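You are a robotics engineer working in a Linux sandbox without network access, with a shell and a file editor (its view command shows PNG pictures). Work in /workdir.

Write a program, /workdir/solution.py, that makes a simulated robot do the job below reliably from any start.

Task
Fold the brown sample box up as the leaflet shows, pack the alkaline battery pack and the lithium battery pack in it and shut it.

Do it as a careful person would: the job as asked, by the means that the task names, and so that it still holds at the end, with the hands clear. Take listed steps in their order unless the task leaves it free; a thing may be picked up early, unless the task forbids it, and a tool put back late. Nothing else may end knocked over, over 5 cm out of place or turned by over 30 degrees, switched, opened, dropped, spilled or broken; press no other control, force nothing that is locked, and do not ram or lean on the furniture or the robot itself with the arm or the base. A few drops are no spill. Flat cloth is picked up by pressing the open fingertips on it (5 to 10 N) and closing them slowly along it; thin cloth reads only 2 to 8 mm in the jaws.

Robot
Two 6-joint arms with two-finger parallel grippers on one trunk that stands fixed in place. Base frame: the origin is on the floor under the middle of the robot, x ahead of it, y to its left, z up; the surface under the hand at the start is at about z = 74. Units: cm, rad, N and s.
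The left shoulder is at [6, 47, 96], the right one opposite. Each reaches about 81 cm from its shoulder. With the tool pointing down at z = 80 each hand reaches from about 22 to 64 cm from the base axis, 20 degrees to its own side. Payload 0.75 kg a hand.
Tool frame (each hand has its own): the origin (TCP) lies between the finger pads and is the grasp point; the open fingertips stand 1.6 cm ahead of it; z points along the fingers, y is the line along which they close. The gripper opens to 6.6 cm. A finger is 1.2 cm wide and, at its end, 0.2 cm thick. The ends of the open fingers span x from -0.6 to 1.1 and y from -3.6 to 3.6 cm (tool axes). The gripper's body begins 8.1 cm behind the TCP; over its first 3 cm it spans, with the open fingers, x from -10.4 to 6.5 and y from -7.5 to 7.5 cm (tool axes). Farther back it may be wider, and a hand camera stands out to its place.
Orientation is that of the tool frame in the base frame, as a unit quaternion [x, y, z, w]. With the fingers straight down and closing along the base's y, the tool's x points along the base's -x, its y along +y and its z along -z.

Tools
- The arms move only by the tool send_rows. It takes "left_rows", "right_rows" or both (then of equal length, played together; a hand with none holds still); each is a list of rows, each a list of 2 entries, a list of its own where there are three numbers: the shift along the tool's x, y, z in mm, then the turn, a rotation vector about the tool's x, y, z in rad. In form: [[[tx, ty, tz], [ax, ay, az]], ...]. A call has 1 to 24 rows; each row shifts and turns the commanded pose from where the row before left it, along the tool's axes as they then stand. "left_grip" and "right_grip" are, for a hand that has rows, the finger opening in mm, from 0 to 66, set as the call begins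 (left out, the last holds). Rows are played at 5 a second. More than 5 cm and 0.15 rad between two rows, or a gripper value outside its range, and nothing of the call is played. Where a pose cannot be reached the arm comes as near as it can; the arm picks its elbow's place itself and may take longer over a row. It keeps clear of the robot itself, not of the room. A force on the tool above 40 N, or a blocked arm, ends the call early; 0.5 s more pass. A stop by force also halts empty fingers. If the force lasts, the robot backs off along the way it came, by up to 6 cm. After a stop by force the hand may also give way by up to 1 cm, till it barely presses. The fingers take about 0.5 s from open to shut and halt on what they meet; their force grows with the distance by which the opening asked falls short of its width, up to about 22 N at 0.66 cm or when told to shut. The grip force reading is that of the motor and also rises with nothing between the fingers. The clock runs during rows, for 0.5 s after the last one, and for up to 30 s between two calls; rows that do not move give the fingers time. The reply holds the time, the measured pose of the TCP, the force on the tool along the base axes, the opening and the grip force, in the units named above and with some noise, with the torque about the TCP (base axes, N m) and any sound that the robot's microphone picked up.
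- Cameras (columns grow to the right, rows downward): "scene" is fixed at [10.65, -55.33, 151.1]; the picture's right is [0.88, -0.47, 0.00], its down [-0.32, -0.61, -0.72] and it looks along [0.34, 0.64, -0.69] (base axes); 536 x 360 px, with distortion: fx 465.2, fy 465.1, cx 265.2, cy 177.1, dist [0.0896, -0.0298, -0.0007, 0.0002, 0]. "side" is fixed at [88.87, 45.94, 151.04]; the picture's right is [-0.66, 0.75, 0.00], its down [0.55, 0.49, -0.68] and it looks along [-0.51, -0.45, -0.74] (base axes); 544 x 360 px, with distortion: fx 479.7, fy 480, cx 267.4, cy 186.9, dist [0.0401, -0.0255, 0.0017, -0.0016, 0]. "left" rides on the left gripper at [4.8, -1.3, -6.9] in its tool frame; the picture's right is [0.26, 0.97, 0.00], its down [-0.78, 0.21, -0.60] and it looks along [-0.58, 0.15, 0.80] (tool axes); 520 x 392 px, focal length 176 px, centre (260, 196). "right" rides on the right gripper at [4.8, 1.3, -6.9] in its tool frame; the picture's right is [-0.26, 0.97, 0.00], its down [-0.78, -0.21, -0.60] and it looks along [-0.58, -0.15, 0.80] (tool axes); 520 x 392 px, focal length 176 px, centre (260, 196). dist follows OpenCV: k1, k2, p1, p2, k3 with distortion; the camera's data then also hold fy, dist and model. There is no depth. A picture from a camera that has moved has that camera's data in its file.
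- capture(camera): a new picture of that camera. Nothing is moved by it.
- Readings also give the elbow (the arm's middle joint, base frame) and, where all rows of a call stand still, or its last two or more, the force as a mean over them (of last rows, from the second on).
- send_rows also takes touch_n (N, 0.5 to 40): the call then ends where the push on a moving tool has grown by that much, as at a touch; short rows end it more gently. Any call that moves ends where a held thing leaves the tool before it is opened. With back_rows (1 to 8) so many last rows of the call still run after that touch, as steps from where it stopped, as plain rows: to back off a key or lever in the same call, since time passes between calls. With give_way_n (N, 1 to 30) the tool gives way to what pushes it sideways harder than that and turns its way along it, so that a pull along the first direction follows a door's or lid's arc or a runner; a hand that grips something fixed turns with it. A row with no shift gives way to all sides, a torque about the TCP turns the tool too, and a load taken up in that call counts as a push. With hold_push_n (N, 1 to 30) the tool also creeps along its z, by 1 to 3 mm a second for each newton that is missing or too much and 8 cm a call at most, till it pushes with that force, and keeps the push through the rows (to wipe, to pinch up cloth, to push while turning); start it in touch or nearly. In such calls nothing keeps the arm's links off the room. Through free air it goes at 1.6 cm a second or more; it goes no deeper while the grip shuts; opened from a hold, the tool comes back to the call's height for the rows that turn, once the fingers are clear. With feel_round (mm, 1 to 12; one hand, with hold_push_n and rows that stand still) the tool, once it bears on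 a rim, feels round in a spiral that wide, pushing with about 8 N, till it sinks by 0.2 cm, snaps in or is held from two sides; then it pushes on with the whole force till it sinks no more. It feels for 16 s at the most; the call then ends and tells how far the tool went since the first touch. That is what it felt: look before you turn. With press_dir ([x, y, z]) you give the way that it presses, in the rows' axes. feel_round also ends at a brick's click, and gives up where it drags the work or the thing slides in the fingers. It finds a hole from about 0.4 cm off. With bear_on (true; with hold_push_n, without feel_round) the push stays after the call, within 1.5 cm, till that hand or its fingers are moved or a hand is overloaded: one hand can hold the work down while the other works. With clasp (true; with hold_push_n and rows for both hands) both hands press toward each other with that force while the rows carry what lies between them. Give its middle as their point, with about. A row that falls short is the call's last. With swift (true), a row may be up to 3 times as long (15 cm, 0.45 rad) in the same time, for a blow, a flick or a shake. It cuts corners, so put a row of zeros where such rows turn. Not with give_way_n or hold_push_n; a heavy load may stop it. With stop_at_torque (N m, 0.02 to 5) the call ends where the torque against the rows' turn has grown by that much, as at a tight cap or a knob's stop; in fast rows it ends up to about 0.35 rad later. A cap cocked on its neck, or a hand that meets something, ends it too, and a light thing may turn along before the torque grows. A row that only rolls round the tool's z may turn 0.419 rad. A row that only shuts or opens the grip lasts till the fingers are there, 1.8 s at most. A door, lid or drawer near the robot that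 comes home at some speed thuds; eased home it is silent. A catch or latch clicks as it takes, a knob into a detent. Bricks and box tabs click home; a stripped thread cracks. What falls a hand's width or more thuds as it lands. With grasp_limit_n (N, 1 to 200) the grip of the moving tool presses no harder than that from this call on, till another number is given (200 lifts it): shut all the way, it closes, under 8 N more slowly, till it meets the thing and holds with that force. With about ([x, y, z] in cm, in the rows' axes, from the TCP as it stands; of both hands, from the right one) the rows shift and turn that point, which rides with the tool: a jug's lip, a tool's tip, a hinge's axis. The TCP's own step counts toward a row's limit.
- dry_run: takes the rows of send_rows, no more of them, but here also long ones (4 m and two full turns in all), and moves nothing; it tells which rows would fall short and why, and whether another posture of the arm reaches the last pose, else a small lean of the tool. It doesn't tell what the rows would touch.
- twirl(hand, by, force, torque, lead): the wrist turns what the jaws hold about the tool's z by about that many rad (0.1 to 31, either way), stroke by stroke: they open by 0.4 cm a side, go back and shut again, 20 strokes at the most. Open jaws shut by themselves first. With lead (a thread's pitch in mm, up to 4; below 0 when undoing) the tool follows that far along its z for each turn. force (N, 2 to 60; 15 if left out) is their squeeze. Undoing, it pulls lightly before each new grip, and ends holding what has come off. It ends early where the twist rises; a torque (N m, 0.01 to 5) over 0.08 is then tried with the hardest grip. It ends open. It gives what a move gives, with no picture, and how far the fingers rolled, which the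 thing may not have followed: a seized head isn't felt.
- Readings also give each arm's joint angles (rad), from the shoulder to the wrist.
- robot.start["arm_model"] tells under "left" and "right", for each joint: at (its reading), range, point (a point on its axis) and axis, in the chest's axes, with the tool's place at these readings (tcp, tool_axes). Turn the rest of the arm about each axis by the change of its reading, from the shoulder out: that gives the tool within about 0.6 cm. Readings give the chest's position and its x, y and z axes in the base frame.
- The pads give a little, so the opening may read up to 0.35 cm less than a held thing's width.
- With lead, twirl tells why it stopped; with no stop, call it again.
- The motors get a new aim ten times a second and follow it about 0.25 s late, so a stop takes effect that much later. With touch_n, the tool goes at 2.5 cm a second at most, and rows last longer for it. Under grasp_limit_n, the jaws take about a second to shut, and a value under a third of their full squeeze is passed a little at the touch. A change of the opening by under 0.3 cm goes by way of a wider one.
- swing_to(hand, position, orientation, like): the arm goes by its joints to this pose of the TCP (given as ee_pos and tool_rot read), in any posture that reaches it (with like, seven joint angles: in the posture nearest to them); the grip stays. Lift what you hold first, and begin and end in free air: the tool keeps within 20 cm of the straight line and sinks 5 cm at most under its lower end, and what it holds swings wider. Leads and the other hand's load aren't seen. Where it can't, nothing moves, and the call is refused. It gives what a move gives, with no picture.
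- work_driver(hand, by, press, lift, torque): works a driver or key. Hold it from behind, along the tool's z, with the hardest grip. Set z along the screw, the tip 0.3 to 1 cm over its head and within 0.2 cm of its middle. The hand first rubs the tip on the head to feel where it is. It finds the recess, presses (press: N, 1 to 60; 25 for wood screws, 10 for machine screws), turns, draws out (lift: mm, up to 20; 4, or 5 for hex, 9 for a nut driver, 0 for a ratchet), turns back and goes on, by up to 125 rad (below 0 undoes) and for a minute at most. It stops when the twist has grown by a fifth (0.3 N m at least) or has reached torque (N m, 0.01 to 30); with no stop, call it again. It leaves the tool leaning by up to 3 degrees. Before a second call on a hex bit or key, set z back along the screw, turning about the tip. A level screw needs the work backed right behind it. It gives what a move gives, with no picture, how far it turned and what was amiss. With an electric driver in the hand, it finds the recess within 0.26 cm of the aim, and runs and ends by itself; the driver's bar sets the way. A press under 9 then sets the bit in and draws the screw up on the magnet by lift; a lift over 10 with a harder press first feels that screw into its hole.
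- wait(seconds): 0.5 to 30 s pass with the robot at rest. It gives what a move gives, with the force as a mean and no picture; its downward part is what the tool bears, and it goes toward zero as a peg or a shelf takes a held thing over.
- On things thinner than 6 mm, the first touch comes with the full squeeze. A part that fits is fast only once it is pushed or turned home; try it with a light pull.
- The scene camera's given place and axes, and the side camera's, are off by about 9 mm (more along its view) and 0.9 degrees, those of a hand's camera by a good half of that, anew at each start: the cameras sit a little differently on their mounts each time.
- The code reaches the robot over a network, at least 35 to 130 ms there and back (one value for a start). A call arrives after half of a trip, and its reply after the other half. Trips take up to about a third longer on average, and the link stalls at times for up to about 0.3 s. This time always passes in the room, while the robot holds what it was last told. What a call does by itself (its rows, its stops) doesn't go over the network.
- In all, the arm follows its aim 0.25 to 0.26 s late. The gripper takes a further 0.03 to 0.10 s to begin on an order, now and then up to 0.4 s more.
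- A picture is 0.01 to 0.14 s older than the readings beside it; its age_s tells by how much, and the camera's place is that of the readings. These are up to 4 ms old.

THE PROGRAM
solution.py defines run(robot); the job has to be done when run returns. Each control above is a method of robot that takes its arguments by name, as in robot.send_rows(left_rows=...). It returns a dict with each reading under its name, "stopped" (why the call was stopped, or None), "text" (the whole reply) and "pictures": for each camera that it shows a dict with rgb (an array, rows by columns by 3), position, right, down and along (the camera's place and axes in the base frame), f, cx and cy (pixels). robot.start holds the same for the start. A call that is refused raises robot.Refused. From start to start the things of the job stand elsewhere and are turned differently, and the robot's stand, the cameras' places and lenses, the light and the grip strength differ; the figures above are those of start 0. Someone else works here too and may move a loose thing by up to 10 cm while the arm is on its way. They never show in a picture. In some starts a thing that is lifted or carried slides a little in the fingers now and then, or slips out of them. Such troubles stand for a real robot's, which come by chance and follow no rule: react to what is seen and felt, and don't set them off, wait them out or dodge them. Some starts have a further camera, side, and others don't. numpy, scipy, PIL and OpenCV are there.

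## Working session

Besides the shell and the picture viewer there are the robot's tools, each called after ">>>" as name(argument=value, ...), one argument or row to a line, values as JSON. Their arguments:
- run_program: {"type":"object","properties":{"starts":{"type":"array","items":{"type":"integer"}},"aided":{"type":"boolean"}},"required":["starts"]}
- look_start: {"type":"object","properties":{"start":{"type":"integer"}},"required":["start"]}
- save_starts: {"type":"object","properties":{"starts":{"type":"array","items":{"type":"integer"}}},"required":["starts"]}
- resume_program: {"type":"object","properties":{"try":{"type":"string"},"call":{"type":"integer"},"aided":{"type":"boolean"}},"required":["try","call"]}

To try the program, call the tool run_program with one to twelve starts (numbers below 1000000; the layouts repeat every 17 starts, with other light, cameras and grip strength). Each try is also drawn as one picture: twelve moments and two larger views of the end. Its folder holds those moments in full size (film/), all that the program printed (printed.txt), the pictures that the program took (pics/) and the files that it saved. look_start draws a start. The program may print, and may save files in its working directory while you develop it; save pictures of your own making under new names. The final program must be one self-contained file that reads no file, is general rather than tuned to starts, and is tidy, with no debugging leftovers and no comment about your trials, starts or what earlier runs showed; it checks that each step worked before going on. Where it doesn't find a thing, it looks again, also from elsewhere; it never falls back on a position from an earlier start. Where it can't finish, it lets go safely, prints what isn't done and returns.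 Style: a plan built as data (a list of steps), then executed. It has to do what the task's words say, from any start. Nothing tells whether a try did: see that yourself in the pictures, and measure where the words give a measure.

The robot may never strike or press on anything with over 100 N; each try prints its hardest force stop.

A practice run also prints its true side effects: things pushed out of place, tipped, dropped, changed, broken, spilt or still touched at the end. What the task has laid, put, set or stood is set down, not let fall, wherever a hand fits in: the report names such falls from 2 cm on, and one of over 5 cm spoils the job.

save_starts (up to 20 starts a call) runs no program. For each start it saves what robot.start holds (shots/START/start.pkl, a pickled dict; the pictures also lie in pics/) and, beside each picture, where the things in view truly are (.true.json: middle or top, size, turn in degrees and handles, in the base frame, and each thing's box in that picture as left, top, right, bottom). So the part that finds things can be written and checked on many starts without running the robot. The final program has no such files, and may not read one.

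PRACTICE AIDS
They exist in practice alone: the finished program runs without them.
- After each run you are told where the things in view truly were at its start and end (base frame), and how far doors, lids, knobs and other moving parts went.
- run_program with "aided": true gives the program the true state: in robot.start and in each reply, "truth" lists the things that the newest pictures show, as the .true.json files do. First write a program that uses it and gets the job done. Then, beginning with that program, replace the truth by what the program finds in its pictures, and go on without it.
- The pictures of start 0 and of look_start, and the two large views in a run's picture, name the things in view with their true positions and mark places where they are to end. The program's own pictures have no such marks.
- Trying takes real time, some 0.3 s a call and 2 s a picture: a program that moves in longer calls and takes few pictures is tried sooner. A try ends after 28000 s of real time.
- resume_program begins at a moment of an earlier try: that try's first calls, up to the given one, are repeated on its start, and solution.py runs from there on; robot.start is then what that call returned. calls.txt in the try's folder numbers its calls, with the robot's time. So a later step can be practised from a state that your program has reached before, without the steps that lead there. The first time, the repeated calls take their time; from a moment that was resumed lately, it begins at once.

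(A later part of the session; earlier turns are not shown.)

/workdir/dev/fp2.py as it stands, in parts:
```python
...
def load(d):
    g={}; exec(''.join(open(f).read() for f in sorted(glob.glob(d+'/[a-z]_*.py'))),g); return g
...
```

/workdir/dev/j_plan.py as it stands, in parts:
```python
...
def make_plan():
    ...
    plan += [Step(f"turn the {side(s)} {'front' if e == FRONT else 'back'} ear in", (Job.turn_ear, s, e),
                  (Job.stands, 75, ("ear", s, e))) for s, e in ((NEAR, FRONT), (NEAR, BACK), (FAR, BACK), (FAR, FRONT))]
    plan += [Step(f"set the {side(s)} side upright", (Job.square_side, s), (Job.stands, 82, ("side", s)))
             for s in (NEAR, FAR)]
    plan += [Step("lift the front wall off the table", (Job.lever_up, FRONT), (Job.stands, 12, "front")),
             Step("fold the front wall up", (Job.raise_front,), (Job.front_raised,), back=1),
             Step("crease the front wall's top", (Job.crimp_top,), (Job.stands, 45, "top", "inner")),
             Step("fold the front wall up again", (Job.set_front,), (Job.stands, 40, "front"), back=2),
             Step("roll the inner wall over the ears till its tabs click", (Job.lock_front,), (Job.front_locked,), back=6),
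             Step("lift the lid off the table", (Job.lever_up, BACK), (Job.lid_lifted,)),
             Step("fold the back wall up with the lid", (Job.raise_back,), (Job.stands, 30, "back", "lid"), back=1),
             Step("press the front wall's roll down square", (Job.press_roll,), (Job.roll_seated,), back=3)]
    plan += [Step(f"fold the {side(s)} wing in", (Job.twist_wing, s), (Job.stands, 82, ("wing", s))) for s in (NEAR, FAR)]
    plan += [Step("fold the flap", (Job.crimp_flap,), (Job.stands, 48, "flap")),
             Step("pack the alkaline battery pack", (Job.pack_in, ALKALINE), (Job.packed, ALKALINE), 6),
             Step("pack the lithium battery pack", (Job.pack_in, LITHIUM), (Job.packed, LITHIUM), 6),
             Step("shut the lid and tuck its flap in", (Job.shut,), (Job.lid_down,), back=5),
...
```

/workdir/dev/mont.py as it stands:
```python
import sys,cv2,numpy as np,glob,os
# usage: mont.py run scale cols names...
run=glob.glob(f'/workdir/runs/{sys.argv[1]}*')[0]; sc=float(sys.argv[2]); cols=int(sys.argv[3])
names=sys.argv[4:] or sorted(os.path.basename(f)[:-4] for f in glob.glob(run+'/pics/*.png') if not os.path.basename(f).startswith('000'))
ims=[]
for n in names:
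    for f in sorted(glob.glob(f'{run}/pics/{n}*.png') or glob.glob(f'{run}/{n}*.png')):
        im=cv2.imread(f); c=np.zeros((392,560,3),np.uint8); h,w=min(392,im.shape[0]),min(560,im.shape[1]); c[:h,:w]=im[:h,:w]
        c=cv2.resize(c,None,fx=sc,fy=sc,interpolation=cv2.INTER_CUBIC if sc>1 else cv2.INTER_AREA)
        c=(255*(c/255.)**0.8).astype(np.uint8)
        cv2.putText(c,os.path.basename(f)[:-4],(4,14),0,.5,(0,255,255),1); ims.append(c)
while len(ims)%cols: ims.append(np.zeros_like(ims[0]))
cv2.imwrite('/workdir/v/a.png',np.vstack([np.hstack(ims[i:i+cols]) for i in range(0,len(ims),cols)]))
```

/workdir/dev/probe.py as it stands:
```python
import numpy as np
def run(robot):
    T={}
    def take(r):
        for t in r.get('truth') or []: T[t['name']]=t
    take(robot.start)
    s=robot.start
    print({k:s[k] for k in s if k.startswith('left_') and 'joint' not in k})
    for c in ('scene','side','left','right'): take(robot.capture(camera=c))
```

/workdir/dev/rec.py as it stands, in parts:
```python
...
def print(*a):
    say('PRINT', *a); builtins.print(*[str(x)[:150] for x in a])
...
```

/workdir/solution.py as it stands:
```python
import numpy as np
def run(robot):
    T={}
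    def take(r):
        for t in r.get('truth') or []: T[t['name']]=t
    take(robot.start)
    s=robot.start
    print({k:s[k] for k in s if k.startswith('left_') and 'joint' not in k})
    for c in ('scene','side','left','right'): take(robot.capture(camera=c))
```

```bash
cd /workdir/dev; cp old/v9/solution.txt ../solution.py; cat mkmark.py; cat ../runs/062_start130/pics/364_left.json; grep -h -A12 "STEP 16" ../runs/05[0-8]*/log.txt | grep -E "STEP 16|heard|check" | cut -c1-190 | sed 's/roll the inner wall over the ears till its tabs click//' | grep -E "STEP|heard" | awk '{printf "%s ", $0; if ($0 ~ /heard/) print ""}' | cut -c1-200 | tail -50
```

```text
import pickle, sys, glob, base64, cv2
d=pickle.load(open(glob.glob(f'/workdir/runs/{sys.argv[1]}*/log.pkl')[0],'rb')); m=d['notes']['mark',sys.argv[2]]
d0=pickle.load(open(glob.glob(f'/workdir/runs/{sys.argv[3]}*/log.pkl')[0],'rb')) if len(sys.argv)>3 else d
for c,p in m['start']['pictures'].items(): p['rgb']=cv2.imdecode(d0['log'][0][2]['pictures'][c]['rgb'],1)[::4,::4].copy()
print('RESUME = %r'%base64.b64encode(pickle.dumps(m))); print('resume at call',m['call'],'step',m['done'],file=sys.stderr)
{"position": [32.43, 17.54, 88.8], "right": [-0.3139, 0.7462, -0.587], "down": [0.808, 0.5347, 0.2477], "along": [0.4986, -0.3966, -0.7708], "f": 175.9, "cx": 260.0, "cy": 196.0, "age_s": 0.134}STEP 16 fold the back wall up with the lid attempt 0 #353 t731 37.6 0.5 179 | F:89 T:90 I:89 s+:89 e++:88 e+-:89 s-:89 e-+:89 e--:89 STEP 16 fold the back wall up with the lid attempt 1 #373 t770 37.3
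STEP 16  attempt 0 #331 t687 37.5 0.9 -178 | F:52 T:50 s+:87 e++:84 e+-:90 s-:81 e-+:89 e--:84   !! 347 heard: click, click 
STEP 16  attempt 0 #343 t714 37.5 1.6 -178 | F:51 T:55 s+:89 e++:87 e+-:90 s-:85 e-+:90 e--:88   !! 359 heard: click, click 
STEP 16  attempt 0 #335 t702 37.8 1.3 -179 | F:51 T:51 s+:90 e++:86 e+-:90 s-:84 e-+:90 e--:86   !! 351 heard: click, click 
STEP 16  attempt 0 #312 t682 36.7 0.5 -178 | F:51 T:58 s+:87 e++:82 e+-:90 s-:84 e-+:90 e--:89   !! 328 heard: click, click 
STEP 16  attempt 0 #317 t643 37.2 1.2 -177 | F:51 T:48 s+:86 e++:86 e+-:88 s-:85 e-+:91 e--:88   !! 332 heard: click, click 
STEP 16  attempt 0 #294 t646 36.6 1.4 -176 | F:50 T:55 s+:86 e++:86 e+-:89 s-:88 e-+:90 e--:92   !! 310 heard: click, click 
STEP 16  attempt 0 #333 t701 37.8 0.5 -177 | F:50 T:44 s+:89 e++:87 e+-:89 s-:85 e-+:89 e--:88   !! 349 heard: click, click 
STEP 16  attempt 0 #346 t708 37.9 1.3 -178 | F:47 T:49 B:4 s+:91 e++:89 e+-:93 s-:85 e-+:92 e--:87   !! 362 heard: click, click 
STEP 16  attempt 0 #311 t655 38.0 1.6 -179 | F:51 T:50 s+:90 e++:91 e+-:90 s-:85 e-+:91 e--:87   !! 327 heard: click, click 
STEP 16  attempt 0 #346 t734 36.9 0.9 -176 | F:51 T:56 s+:89 e++:91 e+-:88 s-:87 e-+:91 e--:89   !! 361 heard: click, click 
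STEP 16  attempt 0 #330 t684 37.8 1.1 180 | F:50 T:53 B:3 s+:90 e++:88 e+-:90 s-:85 e-+:95 e--:89   !! 346 heard: click, click 
STEP 16  attempt 0 #297 t621 37.0 1.8 -178 | F:48 T:55 s+:89 e++:87 e+-:90 s-:85 e-+:92 e--:89   !! 316 heard: click, click 
STEP 16  attempt 0 #490 t861 37.3 0.7 -178 | F:49 T:54 B:3 s+:89 e++:89 e+-:86 s-:81 e-+:85 e--:87   !! 506 heard: click, click 
STEP 16  attempt 0 #355 t701 37.3 2.3 -176 | F:52 T:50 s+:90 e++:90 e+-:93 s-:92 e-+:95 e--:92   !! 371 heard: click, click 
STEP 16  attempt 0 #352 t685 37.1 1.6 -178 | F:50 T:50 s+:89 e++:89 e+-:90 s-:86 e-+:90 e--:88   !! 369 heard: click, click 
STEP 16  attempt 0 #369 t771 37.6 -1.2 -177 | F:52 T:51 s+:90 e++:89 e+-:92 s-:83 e-+:87 e--:87   !! 385 heard: click, click 
STEP 16  attempt 0 #335 t661 33.8 -4.2 174 | F:51 T:51 s+:88 e++:83 e+-:88 s-:85 e-+:75 e--:86   !! 351 heard: click, click 
STEP 16  attempt 0 #356 t751 38.1 1.8 -176 | F:51 T:52 B:3 s+:88 e++:84 e+-:89 s-:86 e-+:89 e--:88   !! 372 heard: click, click 
STEP 16  attempt 0 #331 t693 38.1 1.3 -178 | F:51 T:51 s+:89 e++:89 e+-:90 s-:86 e-+:89 e--:88   !! 346 heard: click, click 
STEP 16  attempt 0 #323 t700 37.5 -0.8 -179 | F:49 T:51 s+:91 e++:89 e+-:91 s-:86 e-+:91 e--:89   !! 335 heard: click, click 
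STEP 16  attempt 0 #335 t779 37.4 1.9 -180 | F:52 T:50 s+:88 e++:83 e+-:90 s-:84 e-+:94 e--:84   !! 351 heard: click, click 
STEP 16  attempt 0 #340 t792 37.0 2.2 -180 | F:52 T:48 s+:88 e++:83 e+-:90 s-:85 e-+:90 e--:90   !! 356 heard: click, click 
STEP 16  attempt 0 #326 t716 38.0 1.4 -178 | F:51 T:56 s+:89 e++:88 e+-:90 s-:85 e-+:90 e--:88   !! 343 heard: click, click 
STEP 16  attempt 0 #337 t781 36.9 -2.7 1 | F:51 T:52 s+:91 e++:98 e+-:89 s-:86 e-+:89 e--:89   !! 353 heard: click, click 
STEP 16  attempt 0 #323 t722 37.5 1.3 -179 | F:51 T:49 s+:91 e++:88 e+-:90 s-:86 e-+:90 e--:87   !! 339 heard: click, click 
STEP 16  attempt 0 #334 t769 37.7 0.4 -178 | F:51 T:51 s+:90 e++:87 e+-:89 s-:85 e-+:90 e--:92   !! 350 heard: click, click 
STEP 16  attempt 0 #324 t734 38.0 2.3 -179 | F:51 T:52 B:3 s+:89 e++:89 e+-:91 s-:87 e-+:92 e--:88   !! 340 heard: click, click 
STEP 16  attempt 0 #331 t764 37.0 0.1 -176 | F:51 T:53 s+:88 e++:86 e+-:90 s-:87 e-+:94 e--:90   !! 347 heard: click, click 
STEP 16  attempt 0 #308 t693 37.3 1.5 -179 | F:51 T:49 s+:88 e++:88 e+-:90 s-:88 e-+:90 e--:90   !! 324 heard: click, click 
STEP 16  attempt 0 #354 t799 37.5 0.0 -177 | F:50 T:55 s+:88 e++:90 e+-:89 s-:84 e-+:89 e--:87   !! 370 heard: click, click 
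STEP 16  attempt 0 #336 t775 37.3 2.5 -176 | F:51 T:51 s+:89 e++:91 e+-:90 s-:85 e-+:88 e--:93   !! 352 heard: click, click 
STEP 16  attempt 0 #330 t741 37.0 1.2 -180 | F:52 T:49 s+:90 e++:91 e+-:90 s-:86 e-+:95 e--:89   !! 346 heard: click, click 
STEP 16  attempt 0 #306 t679 38.5 0.1 -177 | F:45 T:54 s+:88 e++:85 e+-:89 s-:84 e-+:88 e--:88   !! 322 heard: click, click 
STEP 16  attempt 0 #301 t667 38.0 -0.7 -177 | F:51 T:49 s+:87 e++:88 e+-:88 s-:85 e-+:90 e--:96   !! 318 heard: click, click 
STEP 16  attempt 0 #303 t684 37.5 0.0 180 | F:51 T:51 s+:90 e++:88 e+-:89 s-:85 e-+:89 e--:88   !! 319 heard: click, click 
STEP 16  attempt 0 #367 t798 37.6 0.8 180 | F:52 T:50 s+:88 e++:88 e+-:90 s-:83 e-+:89 e--:85   !! 383 heard: click, click 
STEP 16  attempt 0 #367 t817 37.8 1.4 -178 | F:51 T:49 B:3 s+:89 e++:89 e+-:91 s-:85 e-+:90 e--:87   !! 383 heard: click, click 
STEP 16  attempt 0 #336 t746 36.9 1.5 -178 | F:51 T:50 s+:87 e++:81 e+-:88 s-:87 e-+:92 e--:89   !! 352 heard: click, click 
STEP 16  attempt 0 #327 t755 36.5 -1.3 -3 | F:51 T:54 B:3 s+:91 e++:91 e+-:90 s-:88 e-+:84 e--:90 STEP 16  attempt 1 #347 t787 36.5 -1.2 -3 | F:52 T:54 B:3 s+:91 e++:91 e+-:90 s-:88 e-+:84 e--:90   !!
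STEP 16  attempt 0 #344 t785 37.3 1.1 -180 | F:51 T:55 s+:91 e++:88 e+-:92 s-:84 e-+:91 e--:90   !! 360 heard: click, click 
STEP 16  attempt 0 #314 t690 37.6 2.2 -177 | F:51 T:50 s+:89 e++:87 e+-:89 s-:89 e-+:91 e--:90   !! 330 heard: click, click 
```

```bash
cd /workdir/dev; python3 - <<'E'
import pickle,numpy as np
d=pickle.load(open('../runs/063_start130/log.pkl','rb'))
for i in range(303,320):
    n,kw,r=d['log'][i]
    print(i,n,r.get('left_ee_pos'),r.get('left_tool_rot'),r.get('left_gripper_width'),r.get('left_ft_force'),r.get('right_ee_pos'))
E
cat ../runs/062_start130/pics/419_left.json; echo; cat ../runs/062_start130/pics/472_left.json; echo; cat ../runs/062_start130/pics/496_left.json; ls ../runs/062_start130/film ../runs/063_start130/pics | tail -30 | tr '\n' ' '
```

```text
303 capture None None None None None
304 send_rows [35.96, 16.95, 84.56] [-0.031, 0.939, -0.34, -0.041] 6.02 [0.9, -0.7, 3.3] [37.14, -4.06, 75.4]
305 send_rows [36.06, 14.87, 82.24] [-0.032, 0.938, -0.343, -0.039] 3.11 [-6.5, 5.3, 3.9] [37.14, -4.06, 75.4]
306 capture None None None None None
307 send_rows [36.08, 10.29, 79.08] [-0.032, 0.934, -0.355, -0.042] 3.15 [-4.9, 6.7, 5.6] [37.16, -4.02, 75.41]
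308 send_rows [36.08, 9.58, 78.93] [-0.031, 0.934, -0.355, -0.042] 3.15 [-6.8, 7.9, 6.0] [37.19, -3.99, 75.44]
309 send_rows [36.69, 9.76, 78.39] [-0.046, 0.98, -0.193, -0.019] 3.15 [-5.6, 6.6, 5.5] [37.21, -3.95, 75.43]
310 send_rows [37.4, 9.66, 78.01] [-0.053, 0.997, -0.055, 0.001] 3.11 [-5.3, 8.0, 9.0] [37.22, -3.94, 75.4]
311 send_rows [37.27, 9.2, 76.77] [-0.058, 0.998, 0.031, 0.01] 3.15 [-6.0, 6.1, 4.6] [37.23, -3.92, 75.41]
312 send_rows [37.29, 9.39, 76.67] [-0.056, 0.998, 0.037, 0.009] 2.31 [-6.8, 6.8, 12.2] [37.24, -3.91, 75.4]
313 send_rows [37.28, 9.61, 76.64] [-0.055, 0.998, 0.034, 0.01] 1.96 [3.6, -7.5, 6.1] [37.26, -3.9, 75.4]
314 send_rows [37.28, 9.83, 76.66] [-0.054, 0.998, 0.029, 0.011] 1.54 [5.4, -9.1, 8.5] [37.26, -3.89, 75.4]
315 wait [37.33, 10.14, 76.64] [-0.053, 0.998, 0.034, 0.011] 0.8 [0.9, -2.9, 7.1] [37.29, -3.88, 75.42]
316 send_rows [37.46, 9.9, 75.88] [-0.053, 0.998, 0.038, 0.008] 1.47 [-6.1, 6.8, 8.8] [37.3, -3.86, 75.42]
317 send_rows [37.39, 9.98, 76.42] [-0.053, 0.998, 0.04, 0.007] 1.44 [5.6, -8.6, -10.2] [37.29, -3.77, 75.47]
318 send_rows [37.32, 10.29, 76.48] [-0.054, 0.998, 0.039, 0.007] 0.84 [8.3, -12.7, -9.0] [37.26, -3.69, 75.5]
319 send_rows [37.28, 10.36, 75.93] [-0.055, 0.998, 0.036, 0.009] 0.84 [1.6, -3.1, 17.0] [37.26, -3.69, 75.4]
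{"position": [33.73, 14.36, 89.06], "right": [-0.2923, 0.7376, -0.6086], "down": [0.8165, 0.5238, 0.2427], "along": [0.4979, -0.4261, -0.7553], "f": 175.9, "cx": 260.0, "cy": 196.0, "age_s": 0.134}
{"position": [33.64, 17.41, 88.88], "right": [-0.2997, 0.7379, -0.6047], "down": [0.8148, 0.5278, 0.2401], "along": [0.4964, -0.4207, -0.7594], "f": 175.9, "cx": 260.0, "cy": 196.0, "age_s": 0.136}
{"position": [33.9, 18.79, 88.24], "right": [-0.3155, 0.7561, -0.5735], "down": [0.8183, 0.5227, 0.239], "along": [0.4805, -0.3938, -0.7836], "f": 175.9, "cx": 260.0, "cy": 196.0, "age_s": 0.118}329_left.json 329_left.png 332_left.json 332_left.png 333_right.json 333_right.png 337_left.json 337_left.png 344_left.json 344_left.png 347_left.json 347_left.png 348_right.json 348_right.png 352_left.json 352_left.png 378_left.json 378_left.png 381_left.json 381_left.png 382_right.json 382_right.png 383_scene.json 383_scene.png 384_side.json 384_side.png 385_left.json 385_left.png 386_right.json 386_right.png 
```

```bash
cd /workdir/dev; cp probe.py ../solution.py
```

```text
(no output)
```

>>> resume_program(
  try="062_start130",
  call=326,
  aided=true,
)

```text
start 130: the program ran to its end; ended at 692 s after 4 calls; force stops 0; side effects: sample box is still touched; sample box front is still touched; sample box inner is still touched; picture: runs/065_start130/film.png
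truly, at the start (base frame, cm): brown sample box middle [41.4, -7.9, 74.1], turned 146.0 degrees; alkaline battery pack middle [35.6, 21.5, 74.9], turned 10.0 degrees; brown sample box inside top [41.3, -8.1, 74.3], turned 146.0 degrees; lithium battery pack middle [47.3, 12.8, 74.9], turned -179.0 degrees; brown sample box back wall middle [36.0, -15.8, 74.1], turned to -0.0 degrees (shut 90.0, open 0.0); brown sample box left back ear middle [44.3, -21.4, 74.1], turned to 0.0 degrees (shut 90.0, open 0.0); brown sample box lid middle [30.9, -23.2, 74.1], turned to -0.0 degrees (shut 90.0, open 0.0); brown sample box left side middle [49.7, -13.6, 74.1], turned to 0.0 degrees (shut 90.0, open 0.0); brown sample box left lid wing middle [38.3, -28.5, 74.1], turned to 0.0 degrees (shut 90.0, open 0.0); brown sample box right back ear middle [27.9, -10.1, 74.1], turned to 0.0 degrees (shut 90.0, open 0.0); brown sample box right side middle [33.2, -2.2, 74.1], turned to 0.0 degrees (shut 90.0, open 0.0); brown sample box right lid wing middle [23.3, -18.3, 74.1], turned to 0.0 degrees (shut 90.0, open 0.0); brown sample box front wall middle [46.8, -0.1, 74.1], turned to -0.0 degrees (shut 90.0, open 0.0); brown sample box lid flap middle [26.1, -30.2, 74.1], turned to 0.0 degrees (shut 90.0, open 0.0); brown sample box left front ear middle [55.1, -5.7, 74.1], turned to 0.0 degrees (shut 90.0, open 0.0); brown sample box wall top middle [48.1, 1.7, 74.1], turned to 0.0 degrees (shut 90.0, open 0.0)
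truly, at the end (base frame, cm): brown sample box middle [37.5, 1.4, 74.2], turned 179.0 degrees; alkaline battery pack middle [32.6, 38.5, 74.9], turned 1.0 degrees; brown sample box inside top [37.5, 1.3, 74.4], turned 179.0 degrees; lithium battery pack middle [32.9, 30.5, 74.9], turned -179.0 degrees; brown sample box front wall middle [37.6, 9.3, 76.1], turned to 82.5 degrees (shut 90.0, open 0.0); brown sample box wall top middle [37.6, 9.3, 78.3], turned to 42.4 degrees (shut 90.0, open 0.0); brown sample box back wall middle [37.4, -8.1, 74.1], turned to 0.7 degrees (shut 90.0, open 0.0); brown sample box inner wall middle [37.6, 7.7, 79.7], turned to 14.4 degrees (shut 90.0, open 0.0); brown sample box right front ear middle [31.7, 8.8, 76.2], turned to 89.0 degrees (shut 90.0, open 0.0); brown sample box right back ear middle [31.3, -6.0, 76.0], turned to 86.2 degrees (shut 90.0, open 0.0); brown sample box left back ear middle [43.6, -6.0, 76.2], turned to 90.3 degrees (shut 90.0, open 0.0); brown sample box right side middle [29.3, 1.5, 76.1], turned to 88.9 degrees (shut 90.0, open 0.0); brown sample box left side middle [45.8, 1.3, 76.1], turned to 84.3 degrees (shut 90.0, open 0.0); brown sample box lid middle [37.3, -17.1, 74.2], turned to -0.2 degrees (shut 90.0, open 0.0); brown sample box right lid wing middle [28.2, -17.3, 74.2], turned to 0.9 degrees (shut 90.0, open 0.0); brown sample box left lid wing middle [46.4, -17.5, 74.2], turned to 0.9 degrees (shut 90.0, open 0.0)
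truly, parts that move: brown sample box back wall turns from 90 (shut) to 0 (open) degrees: -0 at the start, -0 to 1 on the way, 0.7 at the end; brown sample box left back ear turns from 90 (shut) to 0 (open) degrees: 0 at the start, 0 to 90.3 on the way, 90.3 at the end; brown sample box lid turns from 90 (shut) to 0 (open) degrees: -0 at the start, -0.6 to -0 on the way, -0.2 at the end; brown sample box left side turns from 90 (shut) to 0 (open) degrees: 0 at the start, 0 to 90.8 on the way, 84.3 at the end; brown sample box left lid wing turns from 90 (shut) to 0 (open) degrees: 0 at the start, 0 to 0.9 on the way, 0.9 at the end; brown sample box right back ear turns from 90 (shut) to 0 (open) degrees: 0 at the start, 0 to 86.2 on the way, 86.2 at the end; brown sample box right side turns from 90 (shut) to 0 (open) degrees: 0 at the start, 0 to 90 on the way, 88.9 at the end; brown sample box right lid wing turns from 90 (shut) to 0 (open) degrees: 0 at the start, 0 to 0.9 on the way, 0.9 at the end
{'left_ee_pos': [37.72, 8.61, 76.24], 'left_tool_rot': [-0.034, 0.998, 0.043, 0.009], 'left_ft_force': [8.8, -8.5, -6.7], 'left_mean force': [8.04, -8.29, -4.63], 'left_ft_torque': [0.26, 0.43, 0.01], 'left_gripper_width': 2.13, 'left_grasp_force': 8.5, 'left_elbow': [21.9, 26.7, 112.41]}
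```

```bash
cd /workdir/dev; python3 mont.py 065_start130 1.2 2; ls ../runs/065_start130/pics
```

```text
375_scene.json
375_scene.png
376_side.json
376_side.png
377_left.json
377_left.png
378_right.json
378_right.png
```

View /workdir/v/a.png

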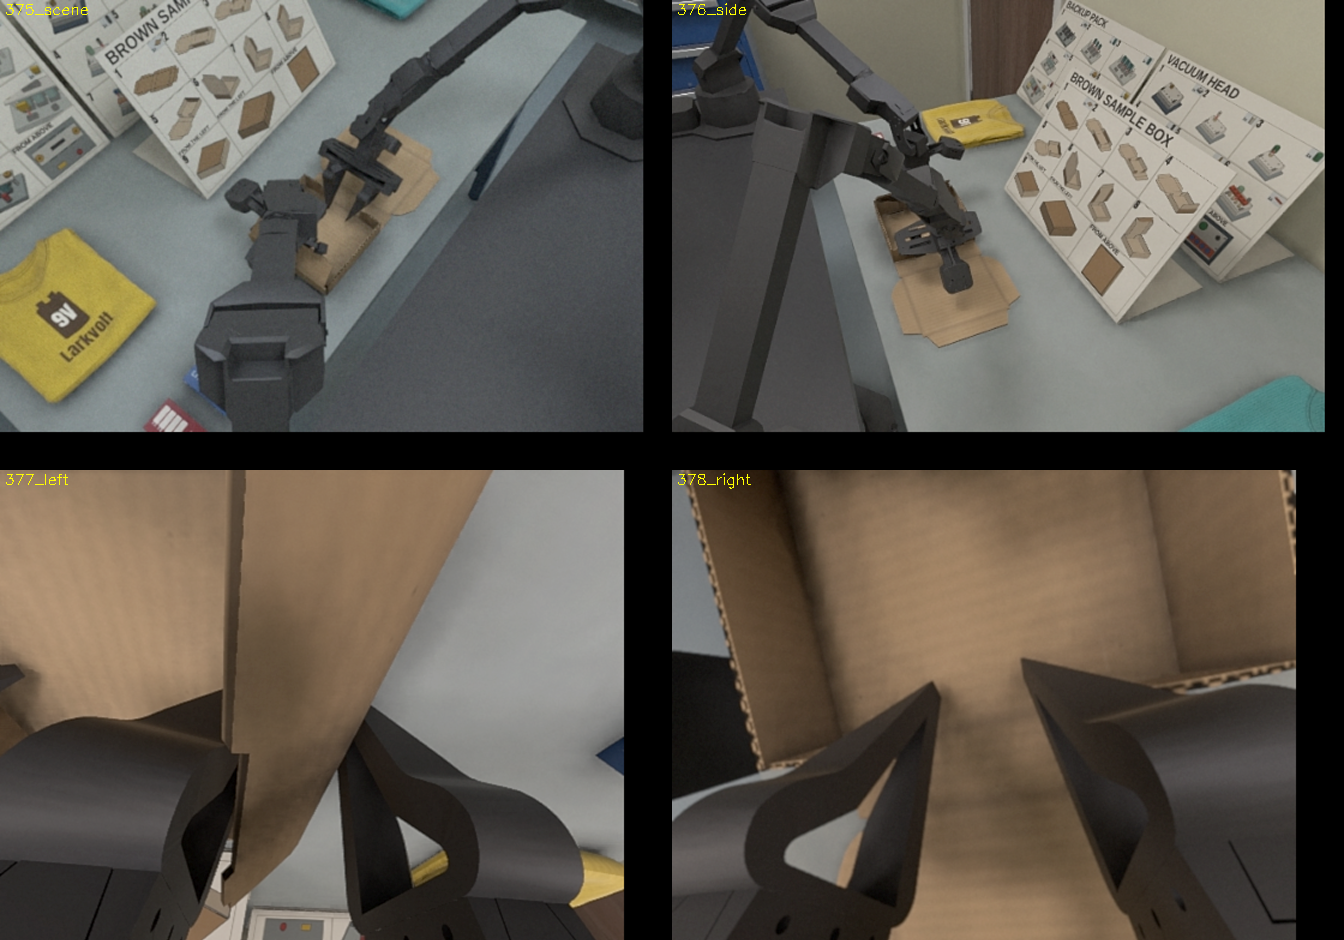

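>>> resume_program(
  try="062_start130",
  call=320,
  aided=true,
)

```text
start 130: the program ran to its end; ended at 683 s after 4 calls; force stops 0; side effects: sample box is still touched; sample box front is still touched; sample box inner is still touched; picture: runs/066_start130/film.png
truly, at the start (base frame, cm): brown sample box middle [41.4, -7.9, 74.1], turned 146.0 degrees; alkaline battery pack middle [35.6, 21.5, 74.9], turned 10.0 degrees; brown sample box inside top [41.3, -8.1, 74.3], turned 146.0 degrees; lithium battery pack middle [47.3, 12.8, 74.9], turned -179.0 degrees; brown sample box back wall middle [36.0, -15.8, 74.1], turned to -0.0 degrees (shut 90.0, open 0.0); brown sample box left back ear middle [44.3, -21.4, 74.1], turned to 0.0 degrees (shut 90.0, open 0.0); brown sample box lid middle [30.9, -23.2, 74.1], turned to -0.0 degrees (shut 90.0, open 0.0); brown sample box left side middle [49.7, -13.6, 74.1], turned to 0.0 degrees (shut 90.0, open 0.0); brown sample box left lid wing middle [38.3, -28.5, 74.1], turned to 0.0 degrees (shut 90.0, open 0.0); brown sample box right back ear middle [27.9, -10.1, 74.1], turned to 0.0 degrees (shut 90.0, open 0.0); brown sample box right side middle [33.2, -2.2, 74.1], turned to 0.0 degrees (shut 90.0, open 0.0); brown sample box right lid wing middle [23.3, -18.3, 74.1], turned to 0.0 degrees (shut 90.0, open 0.0); brown sample box front wall middle [46.8, -0.1, 74.1], turned to -0.0 degrees (shut 90.0, open 0.0); brown sample box lid flap middle [26.1, -30.2, 74.1], turned to 0.0 degrees (shut 90.0, open 0.0); brown sample box left front ear middle [55.1, -5.7, 74.1], turned to 0.0 degrees (shut 90.0, open 0.0); brown sample box wall top middle [48.1, 1.7, 74.1], turned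 to 0.0 degrees (shut 90.0, open 0.0)
truly, at the end (base frame, cm): brown sample box middle [37.4, 1.4, 74.1], turned 179.0 degrees; alkaline battery pack middle [32.6, 38.5, 74.9], turned 1.0 degrees; brown sample box inside top [37.4, 1.2, 74.3], turned 179.0 degrees; brown sample box wall top middle [37.4, 9.5, 77.9], turned to 72.8 degrees (shut 90.0, open 0.0); brown sample box inner wall middle [37.4, 7.6, 78.9], turned to 3.3 degrees (shut 90.0, open 0.0); brown sample box back wall middle [37.3, -8.2, 74.2], turned to 0.6 degrees (shut 90.0, open 0.0); brown sample box front wall middle [37.4, 9.4, 76.0], turned to 77.5 degrees (shut 90.0, open 0.0); brown sample box right back ear middle [31.2, -6.1, 76.0], turned to 86.2 degrees (shut 90.0, open 0.0); brown sample box left back ear middle [43.5, -6.0, 76.2], turned to 90.3 degrees (shut 90.0, open 0.0); brown sample box right front ear middle [31.5, 8.7, 76.0], turned to 89.4 degrees (shut 90.0, open 0.0); brown sample box right side middle [29.2, 1.4, 76.0], turned to 88.5 degrees (shut 90.0, open 0.0); brown sample box left side middle [45.7, 1.3, 76.0], turned to 84.1 degrees (shut 90.0, open 0.0); brown sample box lid middle [37.2, -17.2, 74.2], turned to -0.6 degrees (shut 90.0, open 0.0); brown sample box right lid wing middle [28.1, -17.3, 74.2], turned to 0.9 degrees (shut 90.0, open 0.0); brown sample box left lid wing middle [46.3, -17.5, 74.2], turned to 0.9 degrees (shut 90.0, open 0.0); brown sample box lid flap middle [37.1, -25.7, 74.2], turned to 0.2 degrees (shut 90.0, open 0.0)
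truly, parts that move: brown sample box back wall turns from 90 (shut) to 0 (open) degrees: -0 at the start, -0 to 0.6 on the way, 0.6 at the end; brown sample box left back ear turns from 90 (shut) to 0 (open) degrees: 0 at the start, 0 to 90.3 on the way, 90.3 at the end; brown sample box lid turns from 90 (shut) to 0 (open) degrees: -0 at the start, -0.6 to -0 on the way, -0.6 at the end; brown sample box left side turns from 90 (shut) to 0 (open) degrees: 0 at the start, 0 to 84.1 on the way, 84.1 at the end; brown sample box left lid wing turns from 90 (shut) to 0 (open) degrees: 0 at the start, 0 to 0.9 on the way, 0.9 at the end; brown sample box right back ear turns from 90 (shut) to 0 (open) degrees: 0 at the start, 0 to 86.2 on the way, 86.2 at the end; brown sample box right side turns from 90 (shut) to 0 (open) degrees: 0 at the start, 0 to 88.5 on the way, 88.5 at the end; brown sample box right lid wing turns from 90 (shut) to 0 (open) degrees: 0 at the start, 0 to 0.9 on the way, 0.9 at the end
{'left_ee_pos': [36.44, 9.13, 78.89], 'left_tool_rot': [-0.016, 0.936, -0.348, -0.049], 'left_ft_force': [-4.6, 6.5, 5.5], 'left_ft_torque': [-0.06, 0.11, -0.1], 'left_gripper_width': 3.11, 'left_grasp_force': 0.1, 'left_elbow': [23.29, 33.6, 117.41]}
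```

```bash
cd /workdir/dev; cat > probe.py <<'E'
def run(robot):
    s=robot.start
    print({k:s[k] for k in s if k.startswith('left_') and 'joint' not in k})
    for c in ('scene','left'): robot.capture(camera=c)
E
cp probe.py ../solution.py
```

```text
(no output)
```

>>> resume_program(
  try="062_start130",
  call=322,
  aided=true,
)

```text
start 130: the program ran to its end; ended at 685 s after 2 calls; force stops 0; side effects: sample box is still touched; sample box inner is still touched; picture: runs/067_start130/film.png
truly, at the start (base frame, cm): brown sample box middle [41.4, -7.9, 74.1], turned 146.0 degrees; alkaline battery pack middle [35.6, 21.5, 74.9], turned 10.0 degrees; brown sample box inside top [41.3, -8.1, 74.3], turned 146.0 degrees; lithium battery pack middle [47.3, 12.8, 74.9], turned -179.0 degrees; brown sample box back wall middle [36.0, -15.8, 74.1], turned to -0.0 degrees (shut 90.0, open 0.0); brown sample box left back ear middle [44.3, -21.4, 74.1], turned to 0.0 degrees (shut 90.0, open 0.0); brown sample box lid middle [30.9, -23.2, 74.1], turned to -0.0 degrees (shut 90.0, open 0.0); brown sample box left side middle [49.7, -13.6, 74.1], turned to 0.0 degrees (shut 90.0, open 0.0); brown sample box left lid wing middle [38.3, -28.5, 74.1], turned to 0.0 degrees (shut 90.0, open 0.0); brown sample box right back ear middle [27.9, -10.1, 74.1], turned to 0.0 degrees (shut 90.0, open 0.0); brown sample box right side middle [33.2, -2.2, 74.1], turned to 0.0 degrees (shut 90.0, open 0.0); brown sample box right lid wing middle [23.3, -18.3, 74.1], turned to 0.0 degrees (shut 90.0, open 0.0); brown sample box front wall middle [46.8, -0.1, 74.1], turned to -0.0 degrees (shut 90.0, open 0.0); brown sample box lid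 flap middle [26.1, -30.2, 74.1], turned to 0.0 degrees (shut 90.0, open 0.0); brown sample box left front ear middle [55.1, -5.7, 74.1], turned to 0.0 degrees (shut 90.0, open 0.0); brown sample box wall top middle [48.1, 1.7, 74.1], turned to 0.0 degrees (shut 90.0, open 0.0)
truly, at the end (base frame, cm): brown sample box middle [37.4, 1.4, 74.1], turned 180.0 degrees; alkaline battery pack middle [32.6, 38.5, 74.9], turned 1.0 degrees; brown sample box inside top [37.4, 1.2, 74.3], turned 180.0 degrees; brown sample box wall top middle [37.4, 8.6, 77.9], turned to 85.6 degrees (shut 90.0, open 0.0); brown sample box inner wall middle [37.4, 6.5, 77.8], turned to 6.7 degrees (shut 90.0, open 0.0); brown sample box front wall middle [37.4, 9.0, 76.0], turned to 90.7 degrees (shut 90.0, open 0.0); brown sample box back wall middle [37.3, -8.1, 74.2], turned to 0.6 degrees (shut 90.0, open 0.0); brown sample box right back ear middle [31.2, -6.0, 76.0], turned to 86.2 degrees (shut 90.0, open 0.0); brown sample box left back ear middle [43.4, -6.0, 76.0], turned to 90.3 degrees (shut 90.0, open 0.0); brown sample box right front ear middle [31.5, 8.7, 76.0], turned to 90.1 degrees (shut 90.0, open 0.0); brown sample box right side middle [29.2, 1.4, 76.0], turned to 88.6 degrees (shut 90.0, open 0.0); brown sample box left side middle [45.6, 1.3, 76.0], turned to 88.1 degrees (shut 90.0, open 0.0); brown sample box lid middle [37.2, -17.1, 74.2], turned to -0.6 degrees (shut 90.0, open 0.0); brown sample box right lid wing middle [28.1, -17.3, 74.2], turned to 0.9 degrees (shut 90.0, open 0.0); brown sample box left lid wing middle [46.3, -17.5, 74.2], turned to 0.9 degrees (shut 90.0, open 0.0); brown sample box lid flap middle [37.1, -25.7, 74.2], turned to 0.2 degrees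 (shut 90.0, open 0.0)
truly, parts that move: brown sample box back wall turns from 90 (shut) to 0 (open) degrees: -0 at the start, -0 to 0.6 on the way, 0.6 at the end; brown sample box left back ear turns from 90 (shut) to 0 (open) degrees: 0 at the start, 0 to 90.3 on the way, 90.3 at the end; brown sample box lid turns from 90 (shut) to 0 (open) degrees: -0 at the start, -0.6 to -0 on the way, -0.6 at the end; brown sample box left side turns from 90 (shut) to 0 (open) degrees: 0 at the start, 0 to 88.1 on the way, 88.1 at the end; brown sample box left lid wing turns from 90 (shut) to 0 (open) degrees: 0 at the start, 0 to 0.9 on the way, 0.9 at the end; brown sample box right back ear turns from 90 (shut) to 0 (open) degrees: 0 at the start, 0 to 86.2 on the way, 86.2 at the end; brown sample box right side turns from 90 (shut) to 0 (open) degrees: 0 at the start, 0 to 88.6 on the way, 88.6 at the end; brown sample box right lid wing turns from 90 (shut) to 0 (open) degrees: 0 at the start, 0 to 0.9 on the way, 0.9 at the end
{'left_ee_pos': [37.03, 8.55, 78.25], 'left_tool_rot': [-0.024, 0.982, -0.188, -0.026], 'left_ft_force': [-6.0, 8.1, 5.9], 'left_ft_torque': [-0.25, -0.2, 0.16], 'left_gripper_width': 3.11, 'left_grasp_force': 0.2, 'left_elbow': [21.89, 31.4, 117.01]}
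```

>>> resume_program(
  try="062_start130",
  call=323,
  aided=true,
)

```text
start 130: the program ran to its end; ended at 687 s after 2 calls; force stops 0; side effects: sample box is still touched; sample box inner is still touched; picture: runs/068_start130/film.png
truly, at the start (base frame, cm): brown sample box middle [41.4, -7.9, 74.1], turned 146.0 degrees; alkaline battery pack middle [35.6, 21.5, 74.9], turned 10.0 degrees; brown sample box inside top [41.3, -8.1, 74.3], turned 146.0 degrees; lithium battery pack middle [47.3, 12.8, 74.9], turned -179.0 degrees; brown sample box back wall middle [36.0, -15.8, 74.1], turned to -0.0 degrees (shut 90.0, open 0.0); brown sample box left back ear middle [44.3, -21.4, 74.1], turned to 0.0 degrees (shut 90.0, open 0.0); brown sample box lid middle [30.9, -23.2, 74.1], turned to -0.0 degrees (shut 90.0, open 0.0); brown sample box left side middle [49.7, -13.6, 74.1], turned to 0.0 degrees (shut 90.0, open 0.0); brown sample box left lid wing middle [38.3, -28.5, 74.1], turned to 0.0 degrees (shut 90.0, open 0.0); brown sample box right back ear middle [27.9, -10.1, 74.1], turned to 0.0 degrees (shut 90.0, open 0.0); brown sample box right side middle [33.2, -2.2, 74.1], turned to 0.0 degrees (shut 90.0, open 0.0); brown sample box right lid wing middle [23.3, -18.3, 74.1], turned to 0.0 degrees (shut 90.0, open 0.0); brown sample box front wall middle [46.8, -0.1, 74.1], turned to -0.0 degrees (shut 90.0, open 0.0); brown sample box lid flap middle [26.1, -30.2, 74.1], turned to 0.0 degrees (shut 90.0, open 0.0); brown sample box left front ear middle [55.1, -5.7, 74.1], turned to 0.0 degrees (shut 90.0, open 0.0); brown sample box wall top middle [48.1, 1.7, 74.1], turned to 0.0 degrees (shut 90.0,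 open 0.0)
truly, at the end (base frame, cm): brown sample box middle [37.4, 1.4, 74.1], turned 180.0 degrees; alkaline battery pack middle [32.6, 38.5, 74.9], turned 1.0 degrees; brown sample box inside top [37.4, 1.2, 74.3], turned 180.0 degrees; brown sample box wall top middle [37.4, 8.7, 77.8], turned to 98.5 degrees (shut 90.0, open 0.0); brown sample box inner wall middle [37.4, 6.7, 76.8], turned to 19.8 degrees (shut 90.0, open 0.0); brown sample box front wall middle [37.4, 9.0, 76.0], turned to 90.8 degrees (shut 90.0, open 0.0); brown sample box back wall middle [37.3, -8.1, 74.2], turned to 0.6 degrees (shut 90.0, open 0.0); brown sample box right back ear middle [31.3, -6.0, 76.0], turned to 86.2 degrees (shut 90.0, open 0.0); brown sample box left back ear middle [43.3, -6.0, 75.9], turned to 90.3 degrees (shut 90.0, open 0.0); brown sample box right front ear middle [31.6, 8.8, 76.0], turned to 90.2 degrees (shut 90.0, open 0.0); brown sample box right side middle [29.2, 1.5, 76.0], turned to 90.0 degrees (shut 90.0, open 0.0); brown sample box left side middle [45.5, 1.3, 76.0], turned to 90.8 degrees (shut 90.0, open 0.0); brown sample box lid middle [37.2, -17.1, 74.2], turned to -0.6 degrees (shut 90.0, open 0.0); brown sample box right lid wing middle [28.2, -17.3, 74.2], turned to 0.9 degrees (shut 90.0, open 0.0); brown sample box left lid wing middle [46.3, -17.5, 74.2], turned to 0.9 degrees (shut 90.0, open 0.0); brown sample box lid flap middle [37.2, -25.7, 74.2], turned to 0.2 degrees (shut 90.0, open 0.0)
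truly, parts that move: brown sample box back wall turns from 90 (shut) to 0 (open) degrees: -0 at the start, -0 to 0.6 on the way, 0.6 at the end; brown sample box left back ear turns from 90 (shut) to 0 (open) degrees: 0 at the start, 0 to 90.3 on the way, 90.3 at the end; brown sample box lid turns from 90 (shut) to 0 (open) degrees: -0 at the start, -0.6 to -0 on the way, -0.6 at the end; brown sample box left side turns from 90 (shut) to 0 (open) degrees: 0 at the start, 0 to 90.8 on the way, 90.8 at the end; brown sample box left lid wing turns from 90 (shut) to 0 (open) degrees: 0 at the start, 0 to 0.9 on the way, 0.9 at the end; brown sample box right back ear turns from 90 (shut) to 0 (open) degrees: 0 at the start, 0 to 86.2 on the way, 86.2 at the end; brown sample box right side turns from 90 (shut) to 0 (open) degrees: 0 at the start, 0 to 90 on the way, 90 at the end; brown sample box right lid wing turns from 90 (shut) to 0 (open) degrees: 0 at the start, 0 to 0.9 on the way, 0.9 at the end
{'left_ee_pos': [37.64, 8.41, 77.79], 'left_tool_rot': [-0.033, 0.998, -0.053, -0.005], 'left_ft_force': [-4.7, 8.2, 8.0], 'left_ft_torque': [-0.43, -0.15, 0.09], 'left_gripper_width': 3.11, 'left_grasp_force': 0.3, 'left_elbow': [21.69, 29.0, 115.11]}
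```

>>> resume_program(
  try="062_start130",
  call=324,
  aided=true,
)

```text
start 130: the program ran to its end; ended at 689 s after 2 calls; force stops 0; side effects: sample box is still touched; sample box front is still touched; picture: runs/069_start130/film.png
truly, at the start (base frame, cm): brown sample box middle [41.4, -7.9, 74.1], turned 146.0 degrees; alkaline battery pack middle [35.6, 21.5, 74.9], turned 10.0 degrees; brown sample box inside top [41.3, -8.1, 74.3], turned 146.0 degrees; lithium battery pack middle [47.3, 12.8, 74.9], turned -179.0 degrees; brown sample box back wall middle [36.0, -15.8, 74.1], turned to -0.0 degrees (shut 90.0, open 0.0); brown sample box left back ear middle [44.3, -21.4, 74.1], turned to 0.0 degrees (shut 90.0, open 0.0); brown sample box lid middle [30.9, -23.2, 74.1], turned to -0.0 degrees (shut 90.0, open 0.0); brown sample box left side middle [49.7, -13.6, 74.1], turned to 0.0 degrees (shut 90.0, open 0.0); brown sample box left lid wing middle [38.3, -28.5, 74.1], turned to 0.0 degrees (shut 90.0, open 0.0); brown sample box right back ear middle [27.9, -10.1, 74.1], turned to 0.0 degrees (shut 90.0, open 0.0); brown sample box right side middle [33.2, -2.2, 74.1], turned to 0.0 degrees (shut 90.0, open 0.0); brown sample box right lid wing middle [23.3, -18.3, 74.1], turned to 0.0 degrees (shut 90.0, open 0.0); brown sample box front wall middle [46.8, -0.1, 74.1], turned to -0.0 degrees (shut 90.0, open 0.0); brown sample box lid flap middle [26.1, -30.2, 74.1], turned to 0.0 degrees (shut 90.0, open 0.0); brown sample box left front ear middle [55.1, -5.7, 74.1], turned to 0.0 degrees (shut 90.0, open 0.0); brown sample box wall top middle [48.1, 1.7, 74.1], turned to 0.0 degrees (shut 90.0,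 open 0.0)
truly, at the end (base frame, cm): brown sample box middle [37.4, 1.4, 74.1], turned 180.0 degrees; alkaline battery pack middle [32.6, 38.5, 74.9], turned 1.0 degrees; brown sample box inside top [37.4, 1.2, 74.3], turned 180.0 degrees; lithium battery pack middle [32.9, 30.5, 74.9], turned -179.0 degrees; brown sample box front wall middle [37.4, 9.5, 76.0], turned to 78.3 degrees (shut 90.0, open 0.0); brown sample box wall top middle [37.4, 9.6, 78.0], turned to 54.3 degrees (shut 90.0, open 0.0); brown sample box inner wall middle [37.4, 7.8, 79.2], turned to 18.2 degrees (shut 90.0, open 0.0); brown sample box back wall middle [37.3, -8.1, 74.2], turned to 0.6 degrees (shut 90.0, open 0.0); brown sample box right front ear middle [31.5, 8.8, 76.0], turned to 88.9 degrees (shut 90.0, open 0.0); brown sample box right back ear middle [31.3, -6.0, 76.0], turned to 86.2 degrees (shut 90.0, open 0.0); brown sample box left back ear middle [43.5, -5.9, 76.2], turned to 90.3 degrees (shut 90.0, open 0.0); brown sample box right side middle [29.2, 1.5, 76.0], turned to 88.9 degrees (shut 90.0, open 0.0); brown sample box left side middle [45.7, 1.4, 76.0], turned to 84.3 degrees (shut 90.0, open 0.0); brown sample box lid middle [37.2, -17.1, 74.2], turned to -0.6 degrees (shut 90.0, open 0.0); brown sample box right lid wing middle [28.2, -17.3, 74.2], turned to 0.9 degrees (shut 90.0, open 0.0); brown sample box left lid wing middle [46.3, -17.4, 74.2], turned to 0.9 degrees (shut 90.0, open 0.0)
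truly, parts that move: brown sample box back wall turns from 90 (shut) to 0 (open) degrees: -0 at the start, -0 to 0.6 on the way, 0.6 at the end; brown sample box left back ear turns from 90 (shut) to 0 (open) degrees: 0 at the start, 0 to 90.3 on the way, 90.3 at the end; brown sample box lid turns from 90 (shut) to 0 (open) degrees: -0 at the start, -0.6 to -0 on the way, -0.6 at the end; brown sample box left side turns from 90 (shut) to 0 (open) degrees: 0 at the start, 0 to 90.8 on the way, 84.3 at the end; brown sample box left lid wing turns from 90 (shut) to 0 (open) degrees: 0 at the start, 0 to 0.9 on the way, 0.9 at the end; brown sample box right back ear turns from 90 (shut) to 0 (open) degrees: 0 at the start, 0 to 86.2 on the way, 86.2 at the end; brown sample box right side turns from 90 (shut) to 0 (open) degrees: 0 at the start, 0 to 90 on the way, 88.9 at the end; brown sample box right lid wing turns from 90 (shut) to 0 (open) degrees: 0 at the start, 0 to 0.9 on the way, 0.9 at the end
{'left_ee_pos': [37.5, 8.42, 76.13], 'left_tool_rot': [-0.036, 0.998, 0.046, 0.005], 'left_ft_force': [-6.9, 11.3, 2.7], 'left_ft_torque': [-0.32, -0.11, -0.03], 'left_gripper_width': 3.18, 'left_grasp_force': 0.5, 'left_elbow': [21.89, 26.5, 112.21]}
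```

```bash
cd /workdir; python3 - <<'E'
import cv2,glob,numpy as np
ims=[cv2.imread(glob.glob(f'runs/{r}_start130/pics/*_left.png')[0]) for r in ('067','068','069','065')]
cv2.imwrite('v/a.png',np.vstack([np.hstack(ims[:2]),np.hstack(ims[2:])]))
E
```

```text
(no output)
```

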